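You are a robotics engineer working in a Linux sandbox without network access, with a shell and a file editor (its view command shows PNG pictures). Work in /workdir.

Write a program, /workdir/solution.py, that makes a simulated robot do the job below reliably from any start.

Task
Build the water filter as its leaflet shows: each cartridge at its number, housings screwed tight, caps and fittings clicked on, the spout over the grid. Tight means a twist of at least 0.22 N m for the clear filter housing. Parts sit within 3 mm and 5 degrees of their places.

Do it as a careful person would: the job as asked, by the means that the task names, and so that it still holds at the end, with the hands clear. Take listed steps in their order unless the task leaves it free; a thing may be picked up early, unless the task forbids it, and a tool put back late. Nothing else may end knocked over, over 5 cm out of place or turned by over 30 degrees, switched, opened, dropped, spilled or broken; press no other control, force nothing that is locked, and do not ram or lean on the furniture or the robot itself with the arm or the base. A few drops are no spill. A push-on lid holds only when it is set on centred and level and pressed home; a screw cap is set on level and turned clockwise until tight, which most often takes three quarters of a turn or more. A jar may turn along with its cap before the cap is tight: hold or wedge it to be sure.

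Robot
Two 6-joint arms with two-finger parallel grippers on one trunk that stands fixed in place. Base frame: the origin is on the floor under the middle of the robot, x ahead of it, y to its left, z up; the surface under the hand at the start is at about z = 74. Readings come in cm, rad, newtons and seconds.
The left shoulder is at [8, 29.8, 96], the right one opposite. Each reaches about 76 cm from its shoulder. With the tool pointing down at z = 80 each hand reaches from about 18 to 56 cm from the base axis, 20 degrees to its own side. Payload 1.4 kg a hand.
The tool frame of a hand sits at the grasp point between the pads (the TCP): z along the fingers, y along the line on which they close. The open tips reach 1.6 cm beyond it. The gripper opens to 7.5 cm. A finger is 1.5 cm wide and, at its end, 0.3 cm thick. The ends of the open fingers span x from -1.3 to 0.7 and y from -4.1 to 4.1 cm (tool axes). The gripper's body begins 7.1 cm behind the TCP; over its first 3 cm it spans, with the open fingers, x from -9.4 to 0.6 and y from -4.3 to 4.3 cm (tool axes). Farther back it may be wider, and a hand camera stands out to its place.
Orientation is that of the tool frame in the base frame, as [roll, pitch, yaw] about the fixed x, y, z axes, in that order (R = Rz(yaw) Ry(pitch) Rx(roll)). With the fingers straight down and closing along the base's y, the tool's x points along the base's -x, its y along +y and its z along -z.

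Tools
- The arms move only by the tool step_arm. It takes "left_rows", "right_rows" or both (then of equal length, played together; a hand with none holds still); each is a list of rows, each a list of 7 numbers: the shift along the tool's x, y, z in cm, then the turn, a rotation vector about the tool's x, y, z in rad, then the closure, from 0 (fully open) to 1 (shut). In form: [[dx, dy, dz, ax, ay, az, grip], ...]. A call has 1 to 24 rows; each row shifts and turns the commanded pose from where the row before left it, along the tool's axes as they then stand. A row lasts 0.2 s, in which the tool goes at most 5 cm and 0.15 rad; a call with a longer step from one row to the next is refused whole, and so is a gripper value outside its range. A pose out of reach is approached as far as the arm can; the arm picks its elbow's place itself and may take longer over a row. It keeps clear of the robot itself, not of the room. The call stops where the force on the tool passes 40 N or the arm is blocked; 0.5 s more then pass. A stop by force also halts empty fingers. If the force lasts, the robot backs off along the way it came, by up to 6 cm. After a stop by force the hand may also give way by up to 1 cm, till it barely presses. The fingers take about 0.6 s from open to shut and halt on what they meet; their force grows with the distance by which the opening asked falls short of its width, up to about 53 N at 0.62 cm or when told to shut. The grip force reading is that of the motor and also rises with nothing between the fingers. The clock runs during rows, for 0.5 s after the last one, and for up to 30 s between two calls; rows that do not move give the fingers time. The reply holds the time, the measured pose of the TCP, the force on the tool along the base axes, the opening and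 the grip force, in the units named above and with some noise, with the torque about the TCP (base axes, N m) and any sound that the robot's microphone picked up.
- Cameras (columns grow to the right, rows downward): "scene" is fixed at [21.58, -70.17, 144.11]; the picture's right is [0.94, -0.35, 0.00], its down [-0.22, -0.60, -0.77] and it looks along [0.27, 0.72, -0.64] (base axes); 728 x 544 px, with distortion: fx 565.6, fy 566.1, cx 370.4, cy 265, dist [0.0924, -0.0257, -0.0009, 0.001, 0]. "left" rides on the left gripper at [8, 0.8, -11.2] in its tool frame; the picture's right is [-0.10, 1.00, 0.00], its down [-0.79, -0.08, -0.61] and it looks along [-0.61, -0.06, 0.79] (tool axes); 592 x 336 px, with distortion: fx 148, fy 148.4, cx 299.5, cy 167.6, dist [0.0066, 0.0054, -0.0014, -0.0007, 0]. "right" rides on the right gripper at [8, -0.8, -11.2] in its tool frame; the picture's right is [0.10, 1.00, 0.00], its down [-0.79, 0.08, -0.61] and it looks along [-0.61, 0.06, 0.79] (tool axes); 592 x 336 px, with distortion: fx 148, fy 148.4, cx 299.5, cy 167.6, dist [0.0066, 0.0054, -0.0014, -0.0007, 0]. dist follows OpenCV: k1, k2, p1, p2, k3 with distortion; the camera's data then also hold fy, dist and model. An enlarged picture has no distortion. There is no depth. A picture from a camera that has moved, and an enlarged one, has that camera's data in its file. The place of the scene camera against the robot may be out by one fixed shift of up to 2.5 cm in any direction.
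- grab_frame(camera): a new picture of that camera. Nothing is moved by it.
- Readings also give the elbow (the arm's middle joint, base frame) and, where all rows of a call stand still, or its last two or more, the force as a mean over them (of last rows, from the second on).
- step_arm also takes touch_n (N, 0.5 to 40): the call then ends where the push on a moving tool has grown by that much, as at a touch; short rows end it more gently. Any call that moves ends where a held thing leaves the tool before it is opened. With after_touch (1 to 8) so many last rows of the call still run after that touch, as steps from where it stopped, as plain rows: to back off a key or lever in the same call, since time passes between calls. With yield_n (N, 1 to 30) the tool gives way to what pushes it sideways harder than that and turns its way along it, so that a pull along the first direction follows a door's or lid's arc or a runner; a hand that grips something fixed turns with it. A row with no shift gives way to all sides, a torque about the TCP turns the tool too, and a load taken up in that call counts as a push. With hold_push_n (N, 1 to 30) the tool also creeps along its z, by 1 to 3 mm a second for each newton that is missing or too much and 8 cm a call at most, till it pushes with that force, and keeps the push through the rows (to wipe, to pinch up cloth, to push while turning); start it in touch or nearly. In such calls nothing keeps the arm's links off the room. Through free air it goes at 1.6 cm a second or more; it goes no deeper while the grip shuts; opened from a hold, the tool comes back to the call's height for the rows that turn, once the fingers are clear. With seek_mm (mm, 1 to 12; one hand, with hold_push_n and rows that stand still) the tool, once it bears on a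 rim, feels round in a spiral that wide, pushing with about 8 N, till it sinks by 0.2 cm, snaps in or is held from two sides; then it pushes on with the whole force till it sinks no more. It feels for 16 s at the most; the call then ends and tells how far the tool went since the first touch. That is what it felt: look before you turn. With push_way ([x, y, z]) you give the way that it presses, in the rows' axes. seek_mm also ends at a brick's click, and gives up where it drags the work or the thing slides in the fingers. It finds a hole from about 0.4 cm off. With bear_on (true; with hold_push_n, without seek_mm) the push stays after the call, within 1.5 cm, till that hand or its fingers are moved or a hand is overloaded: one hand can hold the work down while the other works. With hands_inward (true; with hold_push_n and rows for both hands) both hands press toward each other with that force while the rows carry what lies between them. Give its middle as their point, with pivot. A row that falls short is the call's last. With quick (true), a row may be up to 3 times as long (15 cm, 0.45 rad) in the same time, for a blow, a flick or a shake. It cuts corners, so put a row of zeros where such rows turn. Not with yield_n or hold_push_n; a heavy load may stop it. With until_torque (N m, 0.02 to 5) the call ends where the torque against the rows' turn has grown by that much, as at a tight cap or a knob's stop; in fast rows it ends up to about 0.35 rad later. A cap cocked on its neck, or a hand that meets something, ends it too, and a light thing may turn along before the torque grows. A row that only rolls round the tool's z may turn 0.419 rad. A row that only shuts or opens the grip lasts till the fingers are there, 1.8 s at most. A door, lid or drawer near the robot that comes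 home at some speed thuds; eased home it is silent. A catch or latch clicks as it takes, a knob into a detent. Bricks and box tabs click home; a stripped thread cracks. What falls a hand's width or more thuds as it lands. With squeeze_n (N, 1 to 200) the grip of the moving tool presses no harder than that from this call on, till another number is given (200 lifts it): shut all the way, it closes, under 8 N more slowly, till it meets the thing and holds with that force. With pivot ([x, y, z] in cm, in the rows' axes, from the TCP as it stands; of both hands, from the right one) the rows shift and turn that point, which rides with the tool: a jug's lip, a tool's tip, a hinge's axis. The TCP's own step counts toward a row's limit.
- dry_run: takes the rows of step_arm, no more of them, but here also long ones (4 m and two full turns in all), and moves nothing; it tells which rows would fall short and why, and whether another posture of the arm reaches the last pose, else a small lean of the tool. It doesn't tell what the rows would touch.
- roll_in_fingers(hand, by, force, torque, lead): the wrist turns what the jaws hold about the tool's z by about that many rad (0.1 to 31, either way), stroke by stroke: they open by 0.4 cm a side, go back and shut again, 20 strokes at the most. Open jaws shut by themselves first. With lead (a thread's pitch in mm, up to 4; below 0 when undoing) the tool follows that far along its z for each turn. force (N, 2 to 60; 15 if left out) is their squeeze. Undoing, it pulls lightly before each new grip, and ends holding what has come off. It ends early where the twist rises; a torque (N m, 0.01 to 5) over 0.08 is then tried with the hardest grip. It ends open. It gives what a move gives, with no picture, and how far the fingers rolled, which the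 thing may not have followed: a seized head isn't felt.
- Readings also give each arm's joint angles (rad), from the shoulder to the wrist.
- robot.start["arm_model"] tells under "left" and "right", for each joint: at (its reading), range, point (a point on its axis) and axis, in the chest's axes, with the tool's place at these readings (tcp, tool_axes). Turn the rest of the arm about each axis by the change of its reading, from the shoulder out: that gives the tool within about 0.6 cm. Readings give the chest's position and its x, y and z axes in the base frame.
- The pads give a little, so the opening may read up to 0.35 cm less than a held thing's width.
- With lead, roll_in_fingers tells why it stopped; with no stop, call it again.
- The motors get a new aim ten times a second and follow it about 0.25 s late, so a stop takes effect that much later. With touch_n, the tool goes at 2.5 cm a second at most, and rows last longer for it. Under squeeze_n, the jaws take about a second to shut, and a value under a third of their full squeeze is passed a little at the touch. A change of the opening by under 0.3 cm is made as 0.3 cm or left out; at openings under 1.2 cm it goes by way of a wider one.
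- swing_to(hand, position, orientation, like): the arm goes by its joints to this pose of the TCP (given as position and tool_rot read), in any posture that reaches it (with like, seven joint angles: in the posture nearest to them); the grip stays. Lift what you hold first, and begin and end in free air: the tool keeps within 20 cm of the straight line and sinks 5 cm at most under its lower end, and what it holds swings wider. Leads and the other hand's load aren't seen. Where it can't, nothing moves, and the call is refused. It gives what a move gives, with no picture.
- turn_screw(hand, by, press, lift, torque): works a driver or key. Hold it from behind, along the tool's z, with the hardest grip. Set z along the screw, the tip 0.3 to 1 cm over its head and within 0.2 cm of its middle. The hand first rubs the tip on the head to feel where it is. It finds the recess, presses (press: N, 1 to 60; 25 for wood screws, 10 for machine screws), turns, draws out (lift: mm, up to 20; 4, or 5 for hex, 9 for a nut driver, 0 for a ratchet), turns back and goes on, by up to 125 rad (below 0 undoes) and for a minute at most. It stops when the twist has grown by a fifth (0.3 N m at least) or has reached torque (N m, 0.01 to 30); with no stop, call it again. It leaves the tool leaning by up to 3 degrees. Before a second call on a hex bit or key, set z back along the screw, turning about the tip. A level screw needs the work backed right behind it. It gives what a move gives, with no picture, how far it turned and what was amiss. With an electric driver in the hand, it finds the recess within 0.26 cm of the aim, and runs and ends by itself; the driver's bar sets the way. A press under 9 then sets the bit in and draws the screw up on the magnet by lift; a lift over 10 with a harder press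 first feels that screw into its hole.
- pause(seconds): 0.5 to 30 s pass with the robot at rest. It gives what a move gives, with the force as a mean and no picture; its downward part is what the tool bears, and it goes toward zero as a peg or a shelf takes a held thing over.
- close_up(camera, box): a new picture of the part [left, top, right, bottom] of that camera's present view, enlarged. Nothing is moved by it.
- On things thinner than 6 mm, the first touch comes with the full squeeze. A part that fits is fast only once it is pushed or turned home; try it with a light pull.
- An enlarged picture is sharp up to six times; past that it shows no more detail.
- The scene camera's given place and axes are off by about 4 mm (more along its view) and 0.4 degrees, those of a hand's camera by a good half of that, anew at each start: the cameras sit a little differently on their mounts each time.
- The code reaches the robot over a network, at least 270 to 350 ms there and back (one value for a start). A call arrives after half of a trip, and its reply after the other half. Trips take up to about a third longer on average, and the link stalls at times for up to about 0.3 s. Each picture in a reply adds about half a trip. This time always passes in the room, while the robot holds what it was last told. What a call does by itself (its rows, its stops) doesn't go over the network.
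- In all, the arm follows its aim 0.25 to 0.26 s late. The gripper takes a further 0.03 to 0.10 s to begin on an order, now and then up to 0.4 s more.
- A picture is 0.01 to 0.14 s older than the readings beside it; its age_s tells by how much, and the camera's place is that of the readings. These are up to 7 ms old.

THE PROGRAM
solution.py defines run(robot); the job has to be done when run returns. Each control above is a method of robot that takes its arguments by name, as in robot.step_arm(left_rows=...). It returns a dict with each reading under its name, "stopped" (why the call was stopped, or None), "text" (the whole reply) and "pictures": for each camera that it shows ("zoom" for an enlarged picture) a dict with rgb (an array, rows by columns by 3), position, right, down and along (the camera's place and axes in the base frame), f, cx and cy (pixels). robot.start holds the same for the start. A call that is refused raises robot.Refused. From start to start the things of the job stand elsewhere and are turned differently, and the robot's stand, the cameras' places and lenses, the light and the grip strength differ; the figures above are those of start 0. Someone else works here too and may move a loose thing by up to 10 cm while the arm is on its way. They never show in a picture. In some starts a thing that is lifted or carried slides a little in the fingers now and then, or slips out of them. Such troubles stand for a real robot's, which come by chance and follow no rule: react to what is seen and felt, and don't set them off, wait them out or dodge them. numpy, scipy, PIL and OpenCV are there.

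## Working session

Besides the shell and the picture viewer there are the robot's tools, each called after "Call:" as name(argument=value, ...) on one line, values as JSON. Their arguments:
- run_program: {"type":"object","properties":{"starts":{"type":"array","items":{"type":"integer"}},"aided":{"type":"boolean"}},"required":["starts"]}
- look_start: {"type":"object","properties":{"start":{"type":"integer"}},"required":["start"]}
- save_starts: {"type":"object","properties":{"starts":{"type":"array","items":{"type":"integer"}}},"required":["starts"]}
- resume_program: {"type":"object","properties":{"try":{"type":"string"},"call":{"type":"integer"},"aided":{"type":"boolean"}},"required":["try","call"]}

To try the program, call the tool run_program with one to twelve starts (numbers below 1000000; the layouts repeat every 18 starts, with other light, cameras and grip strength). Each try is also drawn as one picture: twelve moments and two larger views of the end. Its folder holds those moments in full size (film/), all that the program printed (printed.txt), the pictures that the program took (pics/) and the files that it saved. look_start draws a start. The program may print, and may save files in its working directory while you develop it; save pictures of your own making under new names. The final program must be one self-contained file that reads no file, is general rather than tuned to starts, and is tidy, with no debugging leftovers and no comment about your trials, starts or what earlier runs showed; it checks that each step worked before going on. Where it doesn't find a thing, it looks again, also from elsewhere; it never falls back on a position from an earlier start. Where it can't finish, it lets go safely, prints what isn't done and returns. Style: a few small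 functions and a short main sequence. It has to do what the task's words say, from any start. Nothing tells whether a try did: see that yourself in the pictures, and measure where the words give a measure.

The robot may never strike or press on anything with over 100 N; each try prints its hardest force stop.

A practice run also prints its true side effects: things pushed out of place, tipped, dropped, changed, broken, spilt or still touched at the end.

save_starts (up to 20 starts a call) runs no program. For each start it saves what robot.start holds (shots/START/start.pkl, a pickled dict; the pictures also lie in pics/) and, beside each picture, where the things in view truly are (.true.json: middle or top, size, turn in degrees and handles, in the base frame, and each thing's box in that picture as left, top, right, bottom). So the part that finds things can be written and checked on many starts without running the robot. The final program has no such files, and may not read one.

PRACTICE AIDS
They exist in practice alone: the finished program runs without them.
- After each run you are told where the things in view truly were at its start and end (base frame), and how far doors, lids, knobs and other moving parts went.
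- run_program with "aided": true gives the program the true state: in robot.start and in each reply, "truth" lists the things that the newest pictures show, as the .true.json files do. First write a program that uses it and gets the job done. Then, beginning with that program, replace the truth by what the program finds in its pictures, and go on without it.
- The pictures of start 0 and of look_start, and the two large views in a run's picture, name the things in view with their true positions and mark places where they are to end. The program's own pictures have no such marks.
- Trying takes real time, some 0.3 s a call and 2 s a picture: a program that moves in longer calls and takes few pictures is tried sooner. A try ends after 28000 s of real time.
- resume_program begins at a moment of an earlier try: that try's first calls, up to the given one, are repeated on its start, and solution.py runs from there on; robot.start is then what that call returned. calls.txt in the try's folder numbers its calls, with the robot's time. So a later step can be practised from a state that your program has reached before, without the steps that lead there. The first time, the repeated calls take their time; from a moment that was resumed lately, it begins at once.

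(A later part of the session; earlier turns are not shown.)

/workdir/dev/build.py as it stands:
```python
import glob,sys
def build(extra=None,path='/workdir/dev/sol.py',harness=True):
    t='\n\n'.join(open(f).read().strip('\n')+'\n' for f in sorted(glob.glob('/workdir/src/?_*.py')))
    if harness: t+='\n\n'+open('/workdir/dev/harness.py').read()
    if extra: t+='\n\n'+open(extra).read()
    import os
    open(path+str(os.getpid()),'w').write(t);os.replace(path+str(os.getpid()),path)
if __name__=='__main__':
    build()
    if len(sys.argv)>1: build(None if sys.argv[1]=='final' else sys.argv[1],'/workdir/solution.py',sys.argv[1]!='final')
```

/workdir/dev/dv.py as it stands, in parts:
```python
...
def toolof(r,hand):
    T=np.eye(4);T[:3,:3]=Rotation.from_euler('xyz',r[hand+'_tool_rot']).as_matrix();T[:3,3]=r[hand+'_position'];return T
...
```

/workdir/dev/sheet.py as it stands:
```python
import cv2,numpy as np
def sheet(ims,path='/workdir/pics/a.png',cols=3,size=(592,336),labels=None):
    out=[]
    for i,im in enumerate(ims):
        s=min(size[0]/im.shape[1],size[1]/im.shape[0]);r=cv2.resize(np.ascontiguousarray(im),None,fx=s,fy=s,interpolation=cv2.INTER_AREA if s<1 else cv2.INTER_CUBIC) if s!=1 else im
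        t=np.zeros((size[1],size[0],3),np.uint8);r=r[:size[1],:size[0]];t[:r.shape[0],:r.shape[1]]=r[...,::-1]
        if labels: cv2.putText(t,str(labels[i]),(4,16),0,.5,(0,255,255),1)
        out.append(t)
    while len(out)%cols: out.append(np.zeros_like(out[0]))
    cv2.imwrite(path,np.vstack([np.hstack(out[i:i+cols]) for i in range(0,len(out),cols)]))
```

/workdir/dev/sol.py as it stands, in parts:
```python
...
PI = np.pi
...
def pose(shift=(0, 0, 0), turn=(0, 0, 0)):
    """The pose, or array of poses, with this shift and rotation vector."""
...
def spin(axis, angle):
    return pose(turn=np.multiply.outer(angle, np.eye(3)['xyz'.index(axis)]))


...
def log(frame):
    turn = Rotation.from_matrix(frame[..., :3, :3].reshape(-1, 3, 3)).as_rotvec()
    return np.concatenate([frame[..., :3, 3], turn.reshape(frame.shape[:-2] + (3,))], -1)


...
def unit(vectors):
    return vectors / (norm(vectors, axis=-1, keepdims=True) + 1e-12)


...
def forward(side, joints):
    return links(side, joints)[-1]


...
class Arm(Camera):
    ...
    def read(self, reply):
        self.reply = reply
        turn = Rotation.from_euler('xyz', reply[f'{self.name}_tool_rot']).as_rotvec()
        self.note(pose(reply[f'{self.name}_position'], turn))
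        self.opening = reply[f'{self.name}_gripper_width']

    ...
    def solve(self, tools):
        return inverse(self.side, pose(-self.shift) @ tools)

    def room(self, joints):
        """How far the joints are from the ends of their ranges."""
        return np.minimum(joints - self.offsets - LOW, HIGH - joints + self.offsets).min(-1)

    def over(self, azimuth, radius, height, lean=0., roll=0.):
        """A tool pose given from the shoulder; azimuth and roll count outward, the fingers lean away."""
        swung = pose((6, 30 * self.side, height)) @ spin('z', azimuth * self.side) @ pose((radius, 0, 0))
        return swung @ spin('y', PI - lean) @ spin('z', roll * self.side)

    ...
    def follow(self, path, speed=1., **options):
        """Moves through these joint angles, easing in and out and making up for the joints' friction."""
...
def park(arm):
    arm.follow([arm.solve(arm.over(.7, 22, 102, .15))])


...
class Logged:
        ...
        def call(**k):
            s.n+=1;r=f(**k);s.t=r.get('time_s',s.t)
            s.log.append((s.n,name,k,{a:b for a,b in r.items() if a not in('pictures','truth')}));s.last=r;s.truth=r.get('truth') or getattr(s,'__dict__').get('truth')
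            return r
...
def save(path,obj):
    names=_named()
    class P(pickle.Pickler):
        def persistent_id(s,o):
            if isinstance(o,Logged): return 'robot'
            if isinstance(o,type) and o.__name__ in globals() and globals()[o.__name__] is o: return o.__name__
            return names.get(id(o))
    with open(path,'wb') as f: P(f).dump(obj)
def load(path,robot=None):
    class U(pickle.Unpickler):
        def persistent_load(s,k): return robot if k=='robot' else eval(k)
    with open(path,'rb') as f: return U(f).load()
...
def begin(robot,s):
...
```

```bash
cd /workdir; grep -v '^  base\|^  scene' runs/018*/trace.txt | cut -c1-330 | tail -n +14; ls runs/018*/state*
```

```text
  part #15 ring sup 0.87 n 276 d [-0. -0.  0.] mm tilt 0.3
  foot: one [4.28 8.77 2.45] [-0.01  0.01] two [4.29 8.78 2.44] [-0.01  0.01] truth ([47.6, 0.5, 80.1], 0, 90.0)
   c 101 t 194.6 off [ 0.9 -0.5 24.4] [-0.1 -0.2] F [-4.3, -4.1, -0.5] Tz -0.04 w 0.55 31.2 |
  part #19 ring sup 0.85 n 271 d [-0.   0.1 -0. ] mm tilt 0.1
  foot: one [4.21 8.74 2.35] [-0.01  0.  ] two [4.21 8.74 2.34] [-0.01  0.  ] truth ([47.5, 0.4, 80.0], 1, 90.0)
   c 105 t 198.6 off [ 0.2 -0.8 23.4] [-0.4 -0.4] F [1.9, 3.1, 8.5] Tz -0.04 w 0.55 30.9 |
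   c 107 t 205.1 F [-0.6, 0.4, -1.8] Tz -0.08 w 1.74 0.1 |
  part #23 ring sup 0.64 n 170 d [-0.5 -2.8 -0.6] mm tilt 3.0
  foot: one [ 4.1   8.75 -0.04] [-0.01 -0.06] two [ 4.11  8.77 -0.06] [-0.01 -0.06] truth ([47.4, 0.5, 77.6], 0, 90.0)
== ring 110
  inspect #25 ring sup 0.53 n 448 ov 0.63 d [0.6 3.  1.3] mm tilt 7.9
  arm right grasp [-0.12  2.7   1.29  0.    3.02  0.  ] lean 7.0
  hover #27 ring sup 0.92 n 369 d [ 0.5 -1.   0.3] mm tilt 5.1
  at [-0.02  0.04 -0.17  0.   -0.    0.  ] None
  gripped 0.5 0.5 [ 0.02 -0.04  0.17 -0.    0.   -0.  ]
   c 120 t 229.9 F [0.3, -0.7, -1.4] Tz -0.02 w 0.5 30.4 |
  part #30 ring sup 0.80 n 260 d [-1.1  1.6  2.2] mm tilt 2.4
  foot: one [ 4.12 -0.12  4.5 ] [-0.04 -0.  ] two [ 4.12 -0.12  4.5 ] [-0.04 -0.  ] truth ([47.4, -8.4, 82.1], 3, -76.0)
   c 124 t 234.2 off [-1.  -1.2 45. ] [-2.6 -0.1] F [0.9, -0.8, 1.0] Tz 0.04 w 0.5 30.0 |
  part #34 ring sup 0.87 n 281 d [-0.   0.1 -0.2] mm tilt 0.1
  foot: one [4.16 0.17 2.47] [ 0. -0.] two [4.16 0.17 2.48] [ 0. -0.] truth ([47.5, -8.2, 80.1], 0, -75.0)
   c 128 t 238.7 off [-0.4  1.6 24.8] [ 0.1 -0.4] F [-2.4, -1.4, -0.3] Tz 0.0 w 0.5 30.8 |
  part #38 ring sup 0.87 n 281 d [-0.   0.2 -0.1] mm tilt 0.3
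  foot: one [4.32 0.03 2.01] [-0.    0.01] two [4.32 0.03 2.01] [-0.    0.01] truth ([47.6, -8.3, 79.7], 1, -75.0)
   c 140 t 251.8 off [ 1.1  0.3 20.1] [-0.3  0.3] F [2.6, 2.2, 8.2] Tz -0.04 w 0.5 31.9 |
  part #42 ring sup 0.87 n 279 d [-0.2 -0.2  0.8] mm tilt 1.8
  foot: one [ 4.28 -0.14  2.09] [-0.02  0.04] two [ 4.27 -0.15  2.1 ] [-0.02  0.04] truth ([47.6, -8.4, 79.7], 3, -90.0)
   c 145 t 259.2 off [ 0.4 -1.8 21. ] [-1.7  1.3] F [-0.8, 0.6, 5.3] Tz 0.01 w 0.48 31.0 |
  part #46 ring sup 0.87 n 283 d [ 0.  -0.2 -0. ] mm tilt 0.3
  foot: one [4.03 0.21 2.09] [-0.   -0.01] two [4.03 0.21 2.09] [-0.   -0.01] truth ([47.3, -8.1, 79.7], 1, -90.0)
   c 149 t 263.7 off [-1.9  1.8 20.9] [-0.6 -1.5] F [-1.7, -0.6, -0.5] Tz -0.03 w 0.48 30.3 |
   c 151 t 270.2 F [-0.2, 0.5, -1.5] Tz -0.05 w 1.68 0.0 |
  part #50 ring sup 0.66 n 205 d [ 0.7 -3.2 -0.9] mm tilt 2.4
  foot: one [ 4.21 -0.09 -0.  ] [-0.01 -0.05] two [ 4.23 -0.05 -0.1 ] [-0.01 -0.06] truth ([47.5, -8.4, 77.6], 0, -91.0)
== ring 154
  inspect #52 ring sup 0.74 n 654 ov 0.71 d [ 3.8 -0.1 -0.1] mm tilt 5.7
  arm right grasp [ 0.    2.7   1.3  -3.14  0.    0.  ] lean 0.0
  hover #54 ring sup 0.93 n 378 d [-2.9  2.1 -0.2] mm tilt 0.9
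  at [ 0.11 -0.09  0.05  0.01  0.    0.  ] None
  gripped 0.53 0.5 [-0.11  0.09 -0.05 -0.01 -0.   -0.  ]
   c 165 t 297.5 F [-0.1, -0.4, -1.7] Tz -0.01 w 0.53 30.8 |
  part #57 ring sup 0.78 n 515 d [ 0.4 -2.1  1.5] mm tilt 3.2
  foot: one [ 4.53 -9.09  4.59] [-0.05 -0.05] two [ 4.51 -9.09  4.61] [-0.05 -0.05] truth ([47.8, -17.4, 82.2], 4, -53.0)
   c 169 t 301.4 off [ 3.3 -2.9 46.1] [-2.4 -3. ] F [0.2, -0.9, 1.1] Tz -0.06 w 0.53 30.7 |
  part #61 ring sup 0.85 n 573 d [0.1 0.  0.1] mm tilt 0.2
  foot: one [ 4.14 -8.8   2.4 ] [-0.    0.01] two [ 4.14 -8.81  2.43] [-0.    0.01] truth ([47.4, -17.1, 80.1], 1, 8.0)
   c 173 t 309.1 off [-0.5 -0.1 24.3] [0.1 0.8] F [-0.3, -0.5, 1.6] Tz -0.04 w 0.53 30.5 |
  part #65 ring sup 0.85 n 578 d [-0.  -0.  -0.1] mm tilt 0.1
  foot: one [ 4.13 -8.51  2.07] [ 0.   -0.01] two [ 4.12 -8.53  2.09] [ 0. -0.] truth ([47.4, -16.8, 79.7], 0, 9.0)
   c 177 t 313.4 off [-0.6  2.7 20.9] [ 0.5 -0.3] F [-2.5, -0.1, 0.5] Tz -0.05 w 0.53 30.5 |
  part #69 ring sup 0.83 n 565 d [ 0.1 -0.  -0.2] mm tilt 0.6
  foot: one [ 4.22 -8.93  2.02] [-0.    0.01] two [ 4.21 -8.95  2.06] [-0.    0.01] truth ([47.5, -17.2, 79.7], 1, 11.0)
   c 184 t 320.9 off [ 0.2 -1.5 20.6] [0.  0.7] F [1.8, 1.0, 0.2] Tz -0.05 w 0.53 30.2 |
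  part #73 ring sup 0.86 n 579 d [-0.1  0.  -0.1] mm tilt 0.1
  foot: one [ 4.2  -8.8   2.04] [-0.01  0.01] two [ 4.19 -8.82  2.07] [-0.    0.01] truth ([47.5, -17.1, 79.7], 1, 11.0)
   c 189 t 326.0 off [ 0.  -0.2 20.7] [0.  0.9] F [1.0, 0.7, 0.0] Tz -0.02 w 0.53 30.3 |
   c 191 t 333.1 F [-0.8, -0.1, -1.7] Tz 0.03 w 1.72 0.1 |
  part #77 ring sup 0.76 n 328 d [ 1.1 -1.5 -0.3] mm tilt 1.9
  foot: one [ 4.18 -8.81 -0.07] [-0.04 -0.04] two [ 4.16 -8.82 -0.09] [ 0.   -0.03] truth ([47.5, -17.1, 77.6], 0, 11.0)
== white cartridge 194
  inspect #79 white cartridge sup 0.70 n 248 ov 0.66 d [ 0.2  0.1 -0.3] mm tilt 0.4
  arm left grasp [-0.14  0.    8.57  0.    2.78  0.  ] lean 21.0
  hover #81 white cartridge sup 0.82 n 143 d [-0.  -1.1  0.2] mm tilt 0.4
  at [ 0.2  -0.01  0.07 -0.    0.   -0.  ] None
  gripped 3.67 3.8 [-0.16 -0.01  0.03 -0.   -0.   -0.  ]
   c 207 t 364.3 F [-1.3, 0.6, -2.1] Tz 0.06 w 3.67 58.8 |
  part #84 white cartridge sup 0.81 n 114 d [ 0.8 -0.   0.7] mm tilt 0.2
  foot: one [4.35 9.06 5.38] [-0. -0.] two [4.35 9.06 5.38] [-0. -0.] truth ([47.7, 0.7, 87.9], 0, 68.0)
   c 211 t 367.9 off [ 1.6  2.6 53.8] [-0.1 -0.1] F [-4.0, 3.3, -1.4] Tz -0.01 w 3.65 58.9 |
  part #88 white cartridge sup 0.79 n 110 d [-0.  -0.1 -0.1] mm tilt 0.1
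  foot: one [4.   8.75 3.46] [ 0. -0.] two [4.   8.75 3.46] [ 0. -0.] truth ([47.3, 0.4, 86.0], 0, 68.0)
   c 215 t 372.3 off [-2.  -0.3 34.6] [ 0.3 -0.1] F [1.6, -1.2, 0.3] Tz 0.01 w 3.65 59.1 |
  part #92 white cartridge sup 0.79 n 111 d [-0.1  0.   0. ] mm tilt 0.1
  foot: one [4.16 8.63 3.6 ] [-0. -0.] two [4.16 8.63 3.6 ] [-0. -0.] truth ([47.5, 0.3, 86.1], 0, 68.0)
   c 222 t 379.4 off [-0.3 -1.6 36. ] [0.1 0.2] F [1.7, -0.8, 0.9] Tz 0.04 w 3.65 58.8 |
  part #96 white cartridge sup 0.76 n 106 d [-0. -0.  0.] mm tilt 0.0
  foot: one [4.17 8.88 3.46] [ 0. -0.] two [4.17 8.88 3.46] [ 0. -0.] truth ([47.5, 0.5, 86.0], 0, 68.0)
   c 228 t 385.4 off [-0.2  0.9 34.6] [0.3 0. ] F [-1.2, -0.3, -0.4] Tz 0.01 w 3.65 58.8 |
  part #100 white cartridge sup 0.77 n 108 d [ 0.  -0.  -0.1] mm tilt 0.0
  foot: one [4.19 8.86 3.12] [ 0. -0.] two [4.19 8.86 3.12] [ 0. -0.] truth ([47.5, 0.5, 85.6], 0, 68.0)
   c 234 t 391.2 off [-0.   0.7 31.2] [0.2 0.1] F [-0.9, 0.0, -2.1] Tz 0.01 w 3.65 58.6 |
   c 235 t 395.5 off [-0.3  0.5 27. ] [0.1 0.1] F [2.2, -2.3, 0.6] Tz 0.01 w 3.65 58.8 |
   c 236 t 397.0 off [ 0.   0.5 11.8] [0.1 0.2] F [0.5, 0.5, 1.3] Tz 0.03 w 3.65 58.8 |
   c 237 t 398.5 off [-0.8  0.6 -2.1] [0.2 0.2] F [0.3, 0.4, 12.8] Tz 0.07 w 3.65 59.1 |
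  part #104 white cartridge sup 0.73 n 84 d [ 0.1 -0.1 -0.1] mm tilt 0.1
  foot: one [4.26 8.8  0.02] [-0.  0.] two [4.26 8.8  0.02] [-0.  0.] truth ([47.5, 0.5, 82.5], 0, 68.0)
   c 242 t 404.9 F [1.0, -0.5, -1.3] Tz 0.01 w 4.96 0.1 |
  part #108 white cartridge sup 0.80 n 124 d [-0.3  0.3 -0.7] mm tilt 0.3
  foot: one [4.25 8.79 0.05] [-0.  0.] two [4.25 8.79 0.05] [-0.  0.] truth ([47.5, 0.5, 82.5], 0, 68.0)
== black cartridge 245
  inspect #110 black cartridge sup 0.62 n 205 ov 0.64 d [0.4 0.9 8. ] mm tilt 0.3
  arm left grasp [-0.19  0.    8.55  0.    2.65  0.  ] lean 28.0
  hover #112 black cartridge sup 0.81 n 140 d [-1.5  0.7  0.4] mm tilt 0.5
  at [ 0.2   0.12 -0.02 -0.    0.    0.  ] None
  gripped 3.67 3.8 [-0.26 -0.13 -0.04  0.   -0.01  0.  ]
   c 257 t 432.4 F [1.1, -0.5, -2.4] Tz -0.02 w 3.67 58.9 |
  part #115 black cartridge sup 0.79 n 109 d [1.1 1.2 1. ] mm tilt 0.1
  foot: one [3.86 0.18 5.21] [ 0.01 -0.01] two [3.86 0.18 5.21] [ 0.01 -0.01] truth ([47.2, -8.2, 87.7], 1, -179.0)
   c 262 t 440.4 off [-3.3  2.2 52.1] [ 0.5 -0.1] F [-3.1, 2.0, -1.4] Tz 0.02 w 3.65 58.6 |
  part #119 black cartridge sup 0.78 n 107 d [-0.  0.  0.] mm tilt 0.0
  foot: one [4.17 0.17 3.32] [ 0.   -0.01] two [4.17 0.17 3.32] [ 0.   -0.01] truth ([47.5, -8.2, 85.8], 0, -179.0)
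   c 266 t 445.1 off [-0.3  2.  33.2] [0.2 0.2] F [2.8, -1.8, -0.4] Tz 0.01 w 3.65 59.0 |
  part #123 black cartridge sup 0.80 n 110 d [-0.1  0.1  0.1] mm tilt 0.1
  foot: one [4.09 0.24 3.17] [-0. -0.] two [4.09 0.24 3.17] [-0. -0.] truth ([47.4, -8.1, 85.7], 0, -179.0)
   c 277 t 457.1 off [-1.   2.7 31.7] [0.1 0.3] F [4.9, -5.2, -0.2] Tz 0.03 w 3.67 59.3 |
  part #127 black cartridge sup 0.80 n 110 d [ 0.1 -0.  -0.1] mm tilt 0.1
  foot: one [ 4.28 -0.06  3.53] [0. 0.] two [ 4.28 -0.06  3.53] [0. 0.] truth ([47.6, -8.3, 86.0], 0, -178.0)
   c 288 t 468.9 off [ 0.9 -0.4 35.3] [0.4 0.6] F [-4.3, 3.6, -1.8] Tz 0.01 w 3.67 59.3 |
  part #131 black cartridge sup 0.78 n 108 d [-0.1  0.   0.1] mm tilt 0.1
  foot: one [4.23 0.1  3.07] [-0. -0.] two [4.23 0.1  3.07] [-0. -0.] truth ([47.6, -8.2, 85.6], 0, -179.0)
   c 297 t 478.6 off [ 0.4  1.2 30.7] [0.  0.3] F [-0.1, -0.2, -1.8] Tz 0.01 w 3.67 58.7 |
   c 298 t 501.2 off [ 0.7 -0.2 -0.8] [0.4 0.4] F [-6.8, 4.2, -1.3] Tz 0.04 w 3.67 58.8 | the left tool went since the first touch: [0.1, -0.03, 0.02]
   c 299 t 502.7 off [ 0.7  0.8 -3.3] [0.1 0.4] F [-2.9, 1.4, 16.9] Tz -0.07 w 3.67 58.5 |
   c 300 t 504.2 off [ 0.8  1.4 -6.3] [-0.1  0.3] F [-9.8, 9.4, 27.6] Tz -0.02 w 3.65 59.1 |
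  part #135 black cartridge sup 0.78 n 87 d [-0.  -0.  -0.1] mm tilt 0.6
  foot: one [4.2  0.12 0.18] [ 0.01 -0.01] two [4.2  0.12 0.18] [ 0.01 -0.01] truth ([47.6, -8.3, 82.6], 0, -180.0)
   c 305 t 510.8 F [1.4, 0.0, -1.1] Tz 0.01 w 4.96 0.0 |
  part #139 black cartridge sup 0.79 n 113 d [0.4 2.5 0.3] mm tilt 0.9
  foot: one [4.2  0.12 0.18] [ 0.01 -0.01] two [4.2  0.12 0.18] [ 0.01 -0.01] truth ([47.6, -8.3, 82.5], 0, -180.0)
== orange cartridge 308
  inspect #141 orange cartridge sup 0.58 n 208 ov 0.65 d [-0.2 -0.7  0.5] mm tilt 1.1
  arm right grasp [-0.19  0.    8.55  0.    2.65  0.  ] lean 28.0
  hover #143 orange cartridge sup 0.77 n 133 d [-0.1  3.8  1.7] mm tilt 0.9
  at [-0.46 -0.29 -0.35  0.01 -0.01  0.  ] None
  gripped 3.61 3.8 [-0.03 -0.09 -0.17  0.    0.    0.  ]
   c 322 t 548.1 F [0.4, 0.1, -2.9] Tz -0.03 w 3.61 59.2 |
  part #146 orange cartridge sup 0.82 n 178 d [ 0.1  1.  -1. ] mm tilt 0.1
  foot: one [ 4.22 -8.54  5.5 ] [0.03 0.01] two [ 4.28 -8.52  5.51] [-0. -0.] truth ([47.6, -16.9, 88.0], 0, -139.0)
   c 327 t 555.5 off [ 1.   2.7 55.1] [-0.  -0.2] F [3.8, 1.9, -1.0] Tz 0.04 w 3.61 58.7 |
  part #150 orange cartridge sup 0.84 n 181 d [-0.5 -0.2  0.2] mm tilt 0.0
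  foot: one [ 4.2  -8.7   3.72] [-0.   -0.01] two [ 4.19 -8.7   3.73] [-0.   -0.01] truth ([47.5, -17.1, 86.2], 1, -139.0)
   c 331 t 560.0 off [ 0.   1.  37.3] [ 0.  -0.6] F [-0.9, -0.9, 0.1] Tz -0.03 w 3.61 58.4 |
  part #154 orange cartridge sup 0.84 n 178 d [-0.3  0.   0.1] mm tilt 0.1
  foot: one [ 4.19 -8.9   3.31] [0.01 0.01] two [ 4.15 -8.9   3.35] [0. 0.] truth ([47.5, -17.2, 85.8], 0, -137.0)
   c 335 t 564.6 off [-0.5 -1.1 33.5] [0.2 0.1] F [0.2, 0.2, 0.2] Tz -0.06 w 3.61 59.0 |
  part #158 orange cartridge sup 0.85 n 179 d [ 0.2  0.  -0.1] mm tilt 0.0
  foot: one [ 4.25 -8.89  3.29] [0.01 0.01] two [ 4.23 -8.89  3.31] [0. 0.] truth ([47.6, -17.2, 85.8], 0, -137.0)
   c 340 t 569.8 off [ 0.3 -0.9 33.1] [0.2 0.2] F [-3.9, -1.9, -2.7] Tz -0.06 w 3.61 58.4 |
  part #162 orange cartridge sup 0.85 n 182 d [ 0.  0. -0.] mm tilt 0.0
  foot: one [ 4.28 -8.86  3.3 ] [0.01 0.01] two [ 4.27 -8.86  3.32] [0. 0.] truth ([47.6, -17.2, 85.8], 0, -137.0)
   c 344 t 573.8 off [ 0.7 -0.6 33.2] [0.2 0.1] F [-1.5, -1.7, -0.8] Tz -0.02 w 3.61 58.6 |
   c 345 t 578.2 off [ 0.2 -0.4 26.6] [0.2 0.2] F [0.1, 0.0, -0.2] Tz -0.01 w 3.61 58.9 |
   c 346 t 579.7 off [0.2 0.5 8.8] [0.3 0.1] F [-0.8, 0.1, 0.6] Tz -0.02 w 3.61 59.1 |
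   c 347 t 581.1 off [-0.2  0.5 -1.4] [0.2 0.1] F [-5.1, -2.7, 21.9] Tz 0.04 w 3.61 59.1 |
  part #166 orange cartridge sup 0.77 n 120 d [0.1 0.  0. ] mm tilt 0.0
  foot: one [ 4.3  -8.77  0.04] [-0.  0.] two [ 4.25 -8.79  0.06] [-0.  0.] truth ([47.6, -17.1, 82.6], 0, -136.0)
   c 352 t 587.8 F [0.1, -0.2, -1.7] Tz -0.04 w 5.02 0.1 |
  part #170 orange cartridge sup 0.79 n 160 d [ 1.1 -0.5  2.4] mm tilt 0.1
  foot: one [ 4.3  -8.77  0.04] [0. 0.] two [ 4.25 -8.79  0.08] [0. 0.] truth ([47.6, -17.1, 82.5], 0, -136.0)
== cap 355
  inspect #172 cap sup 0.44 n 41 ov 0.58 d [-0.3  3.7 -3.4] mm tilt 0.3
  arm right grasp [-0.39  0.    1.83  0.    2.78  0.  ] lean 21.0
  hover #174 cap sup 0.83 n 40 d [0.5 1.6 1.3] mm tilt 0.2
  at [-0.39  0.16 -3.3  -0.    0.01  0.01] None
  gripped 0.0 3 [ 0.35 -0.17  3.3   0.   -0.01 -0.01]
   c 367 t 610.7 F [0.6, 0.8, -3.1] Tz -0.02 w 0.0 32.4 |
  part #177 cap sup 0.14 n 12 d [-1.2  0.1  1.1] mm tilt 0.8
  foot: one [ 4.49  9.25 12.16] [ 0.01 -0.02] two [ 4.25  9.06 12.15] [ 0.04 -0.  ] truth ([23.0, -2.9, 74.7], 0, 43.0)
   c 371 t 615.4 off [ 0.4  2.5 27.5] [ 2.1 -0.2] F [-4.9, -3.6, -1.4] Tz 0.03 w 0.0 32.5 |
  part #181 cap sup 0.17 n 14 d [-1.9  2.1  1.5] mm tilt 1.8
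  foot: one [ 4.    9.02 10.65] [ 0.03 -0.04] two [ 4.09  8.78 10.75] [ 0.02 -0.02] truth ([23.0, -2.9, 74.7], 0, 43.0)
   c 375 t 619.5 off [-1.3 -0.3 13.4] [ 0.7 -1.6] F [4.4, 3.7, 1.3] Tz 0.01 w 0.0 32.9 |
  part #185 cap sup 0.16 n 14 d [-1.4 -0.3 -1.7] mm tilt 1.3
  foot: one [ 4.03  8.75 10.85] [ 0.03 -0.  ] two [ 4.09  8.79 10.79] [ 0.03 -0.  ] truth ([23.0, -2.9, 74.7], 0, 43.0)
   c 381 t 625.5 off [-1.2 -0.2 13.9] [ 0.9 -0.8] F [1.6, 2.3, -1.1] Tz 0.05 w 0.0 32.3 |
  part #189 cap sup 0.17 n 16 d [ 0.6  0.6 -2.4] mm tilt 0.4
  foot: one [ 3.94  8.62 10.99] [ 0.03 -0.01] two [ 4.1   8.74 10.81] [ 0.02 -0.02] truth ([23.0, -2.9, 74.7], 0, 43.0)
   c 387 t 631.7 off [-1.2 -0.6 14.1] [ 0.6 -1.3] F [3.4, 2.6, 0.4] Tz 0.04 w 0.0 32.3 |
  part #193 cap sup 0.14 n 13 d [-0.3 -0.1 -1.8] mm tilt 0.8
  foot: one [ 4.05  8.65 10.85] [ 0.03 -0.  ] two [ 4.15  8.73 10.71] [ 0.02 -0.01] truth ([23.0, -2.9, 74.7], 0, 43.0)
   c 398 t 643.3 off [-0.7 -0.7 13.1] [ 0.4 -0.7] F [-1.1, -1.5, -1.2] Tz 0.09 w 0.0 32.5 |
   c 399 t 647.6 off [-2.1 -1.8  3.5] [ 0.8 -0.4] F [4.5, 3.8, 0.1] Tz 0.02 w 0.0 32.6 |
   c 400 t 649.1 off [ -2.1  -1.4 -13. ] [ 0.8 -0.4] F [3.9, 2.6, 0.8] Tz 0.04 w 0.0 32.4 |
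   c 401 t 650.6 off [ -1.5  -1.3 -29.2] [ 0.5 -0.6] F [2.6, 0.9, 0.2] Tz 0.01 w 0.0 32.9 |
  part #197 cap sup 0.00 n 0 d [0. 0. 0.] mm tilt 0.0
  foot: one [4.1  8.73 6.51] [ 0.02 -0.01] two [4.1  8.73 6.51] [ 0.02 -0.01] truth ([23.0, -2.9, 74.7], 0, 43.0)
   c 406 t 656.7 F [0.6, 0.2, -1.7] Tz 0.04 w 4.2 0.0 |
  part #201 cap sup 0.33 n 18 d [ 1.2  5.1 -5.2] mm tilt 0.8
  foot: one [3.58 8.7  8.97] [-0.01 -0.02] two [4.28 9.28 8.94] [-0.02  0.01] truth ([23.0, -2.9, 74.7], 0, 43.0)
== cap 409
  inspect #203 cap sup 0.59 n 54 ov 0.72 d [ 0.7 -0.3 -1.9] mm tilt 0.1
  arm left grasp [-0.52  0.    1.77  0.    2.65  0.  ] lean 28.0
  hover #205 cap sup 0.94 n 45 d [1.2 0.  1.1] mm tilt 0.1
  at [-1.1   0.4  -4.3  -0.01  0.01  0.01] None
  gripped 0.0 3 [ 1.04 -0.46  4.3   0.01 -0.01 -0.01]
   c 423 t 694.4 F [1.0, 0.7, -1.8] Tz -0.01 w 0.0 42.8 |
runs/018_start17/state110.pkl
runs/018_start17/state154.pkl
runs/018_start17/state194.pkl
runs/018_start17/state245.pkl
runs/018_start17/state308.pkl
runs/018_start17/state355.pkl
runs/018_start17/state409.pkl
```

```bash
cd /workdir
cat > /tmp/m2.py <<'E'
exec(open('/workdir/dev/dv.py').read())
out,L=load('/workdir/runs/016_start17/log.pkl');h='right';D=[]
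u=unit(np.array([40,15,0.]))
for (n0,_,k0,r0),(n,_,k,r) in zip(L,L[1:]):
    rows=np.array(k[h+'_rows']);T=toolof(r0,h);c=T[:3,:3]@rows[:,:3].sum(0);d=np.array(r[h+'_position'])-r0[h+'_position']
    if norm(c)<.6: D.append((len(rows),c@u*10,np.array(r0[h+'_ft_force'])@u,d@u*10,d[2]*10,c[2]*10,np.array(r[h+'_ft_force'])@u,r0[h+'_ft_force'][2]))
D=np.array(D);s=np.sign(D[:,1]);X=np.c_[D[:,1],s,D[:,2],D[:,7]];w=np.linalg.lstsq(X,D[:,3],rcond=None)[0];print(w,(D[:,3]-X@w).std())
E=D[np.argsort(abs(D[:,1]))];E=E*np.c_[np.ones(len(E)),np.tile(np.sign(E[:,1:2]),7)]
for a,b in((0,.3),(.3,.6),(.6,1),(1,1.5),(1.5,2.2),(2.2,6)):
    m=(E[:,1]>=a)&(E[:,1]<b);print(a,b,m.sum(),'resp',np.percentile(E[m,3],[10,25,50,75,90]).round(1),'Fbefore',E[m,2].mean().round(1),'Fafter',E[m,6].mean().round(1))
E
python /tmp/m2.py
cat > dev/x7.py <<'E'
def run(robot):
    robot,bench=begin(robot,17);R=np.random.default_rng(3);out=[]
    for arm in bench.arms:
        T=np.array([pose(R.uniform((15,-32,75),(36,32,92)))@spin('z',R.uniform(-PI,PI))@spin('y',PI-R.uniform(0,1.1))@spin('z',R.uniform(-PI,PI)) for i in range(6000)])
        T=T[arm.room(arm.solve(T))>.1];arm.follow([arm.solve(arm.over(-.3,36,98,.3))])
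        for t in T[:260]:
            q=arm.solve(t)-arm.offsets;q0=arm.aim
            mid=q.copy();mid[1:4]=q0[1:4]
            tools=forward(arm.side,np.array([q0,(q0+mid)/2,mid,(mid+q)/2,q]));rows=[[*map(float,r),0] for r in log(inv(tools[:-1])@tools[1:])]
            try: r=robot.dry_run(**{arm.name+'_rows':rows});out.append((arm.side,q,r['text']))
            except robot.Refused as e: out.append((arm.side,q,'refused '+str(e)))
        park(arm)
    save('probe.pkl',out)
E
cd dev; python build.py x7.py
```

```text
[ 1.546 -0.035 -0.047  0.03 ] 0.925723256636723
0 0.3 44 resp [-0.3 -0.1  0.   0.4  0.7] Fbefore 0.2 Fafter -0.4
0.3 0.6 54 resp [-0.2 -0.   0.3  0.9  1.6] Fbefore 0.3 Fafter -1.3
0.6 1 45 resp [0.1 0.4 1.  1.8 2.2] Fbefore 1.2 Fafter -1.6
1 1.5 37 resp [0.3 1.2 1.7 2.7 3.1] Fbefore 1.7 Fafter -1.8
1.5 2.2 23 resp [1.1 1.8 3.1 4.2 4.9] Fbefore 2.3 Fafter -1.3
2.2 6 21 resp [2.3 3.7 4.5 5.4 5.7] Fbefore 2.4 Fafter -1.5
```

Call:
resume_program(try="010_start17", call=72)

```text
start 17: the program ran to its end; ended at 361 s after 526 calls; force stops 0; side effects: none; picture: runs/019_start17/film.png
truly, at the start (base frame, cm): red seal ring middle [51.3, -27.7, 76.0], turned -84.0 degrees; white filter cartridge middle [30.6, 12.8, 79.1], turned 62.0 degrees; red seal ring middle [52.3, -36.0, 76.0], turned -84.0 degrees; black filter cartridge middle [47.6, 29.2, 79.1], turned -127.0 degrees; red seal ring middle [53.2, -44.4, 76.0], turned -84.0 degrees; orange filter cartridge middle [45.0, 11.4, 79.1], turned -93.0 degrees; grey drip dish middle [24.6, -13.5, 74.8], turned -80.0 degrees; steel drip grid middle [35.1, -46.0, 75.1], turned -180.0 degrees; blue end cap middle [23.0, -2.9, 74.7], turned 43.0 degrees; clear filter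 housing middle [53.2, 10.8, 79.8], turned -97.0 degrees; blue end cap middle [21.1, 10.8, 74.7], turned 50.0 degrees; clear filter housing middle [62.7, 18.9, 79.8], turned -98.0 degrees; blue end cap middle [25.9, 25.3, 74.7], turned 37.0 degrees; clear filter housing middle [44.0, 18.8, 79.8], turned -67.0 degrees; curved spout middle [34.1, -38.9, 75.8], turned -113.0 degrees; black flow knob middle [26.6, -26.0, 75.2], turned 154.0 degrees
truly, at the end (base frame, cm): red seal ring middle [51.3, -27.7, 76.0], turned -84.0 degrees; white filter cartridge middle [30.6, 12.8, 79.1], turned 62.0 degrees; red seal ring middle [52.3, -36.0, 76.0], turned -84.0 degrees; black filter cartridge middle [47.6, 29.2, 79.1], turned -127.0 degrees; red seal ring middle [53.2, -44.4, 76.0], turned -84.0 degrees; orange filter cartridge middle [45.0, 11.4, 79.1], turned -93.0 degrees; grey drip dish middle [24.6, -13.5, 74.8], turned -80.0 degrees; steel drip grid middle [35.1, -46.0, 75.1], turned -180.0 degrees; blue end cap middle [23.0, -2.9, 74.7], turned 43.0 degrees; clear filter housing middle [53.2, 10.8, 79.8], turned -97.0 degrees; blue end cap middle [21.1, 10.8, 74.7], turned 50.0 degrees; clear filter housing middle [62.7, 18.9, 79.8], turned -98.0 degrees; blue end cap middle [25.9, 25.3, 74.7], turned 37.0 degrees; clear filter housing middle [44.0, 18.8, 79.8], turned -67.0 degrees; curved spout middle [34.1, -38.9, 75.8], turned -113.0 degrees; black flow knob middle [26.6, -26.0, 75.2], turned 154.0 degrees
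```

```bash
cd /workdir; python - <<'E'
exec(open('/workdir/dev/dv.py').read())
import glob,re,collections
P=load(glob.glob('/workdir/runs/019*/probe.pkl')[0])
c=collections.Counter(re.sub(r'-?[\d.]+','#',p[2]) for p in P)
for k,v in c.most_common(8): print(v,k[:400])
print([p[2] for p in P if 'itself' in p[2]][:2])
E
```

```text
350 every row is in reach
48 left hand would fall short: row # (row #: the arm would meet the robot's body; short by # cm and # rad; no clear posture reaches the last pose from here)
45 right hand would fall short: row # (row #: the arm would meet the robot's body; short by # cm and # rad; no clear posture reaches the last pose from here)
32 right hand would fall short: row # (row #: the arm would meet the robot's body; short by # cm and # rad; no clear posture reaches the last pose from here; it does with the tool turned by [#, #, #] rad about the base axes)
23 left hand would fall short: row # (row #: the arm would meet the robot's body; short by # cm and # rad; no clear posture reaches the last pose from here; it does with the tool turned by [#, #, #] rad about the base axes)
10 left hand would fall short: row #, # (row #: the arm would meet the robot's body; short by # cm and # rad; no clear posture reaches the last pose from here)
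6 right hand would fall short: row #, # (row #: the arm would meet the robot's body; short by # cm and # rad; no clear posture reaches the last pose from here)
2 left hand would fall short: row #, #, # (row #: the arm would meet the robot's body; short by # cm and # rad; no clear posture reaches the last pose from here)
[]
```

```bash
cd /workdir; ls; ls src dev runs; wc -l src/*
```

```text
dev
pics
runs
shots
solution.py
src
start0
dev:
__pycache__
b1.py
build.py
cal.pkl
cal2.pkl
dv.py
eng0.py
f1.py
f2.py
f5.sh
found0.pkl
found1.pkl
found10.pkl
found11.pkl
found12.pkl
found13.pkl
found14.pkl
found15.pkl
found16.pkl
found17.pkl
found2.pkl
found3.pkl
found4.pkl
found5.pkl
found6.pkl
found7.pkl
found8.pkl
found9.pkl
gauge.pkl
geo.py
harness.py
kin.py
p1.py
p2.py
sheet.py
show.py
sol.py
x1.py
x2.py
x3.py
x4.py
x5.py
x6.py
x7.py

runs:
002_start0
003_start0
004_start0
004_start1
004_start4
005_start0
005_start1
006_start1
006_start10
007_start0
007_start15
008_start0
008_start15
009_start0
009_start1
009_start2
009_start3
009_start4
009_start5
009_start6
009_start7
009_start8
010_start10
010_start11
010_start12
010_start13
010_start14
010_start15
010_start16
010_start17
010_start3
010_start9
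011_start17
012_start17
013_start17
014_start17
015_start17
016_start17
017_start17
018_start17
019_start17

src:
a_geometry.py
b_shapes.py
c_parts.py
d_vision.py
e_arm.py
f_finding.py
g_calibration.py
h_planning.py
i_job.py
j_handling.py
  130 src/a_geometry.py
  134 src/b_shapes.py
  114 src/c_parts.py
  145 src/d_vision.py
  192 src/e_arm.py
   73 src/f_finding.py
  112 src/g_calibration.py
  158 src/h_planning.py
   41 src/i_job.py
  108 src/j_handling.py
 1207 total
```

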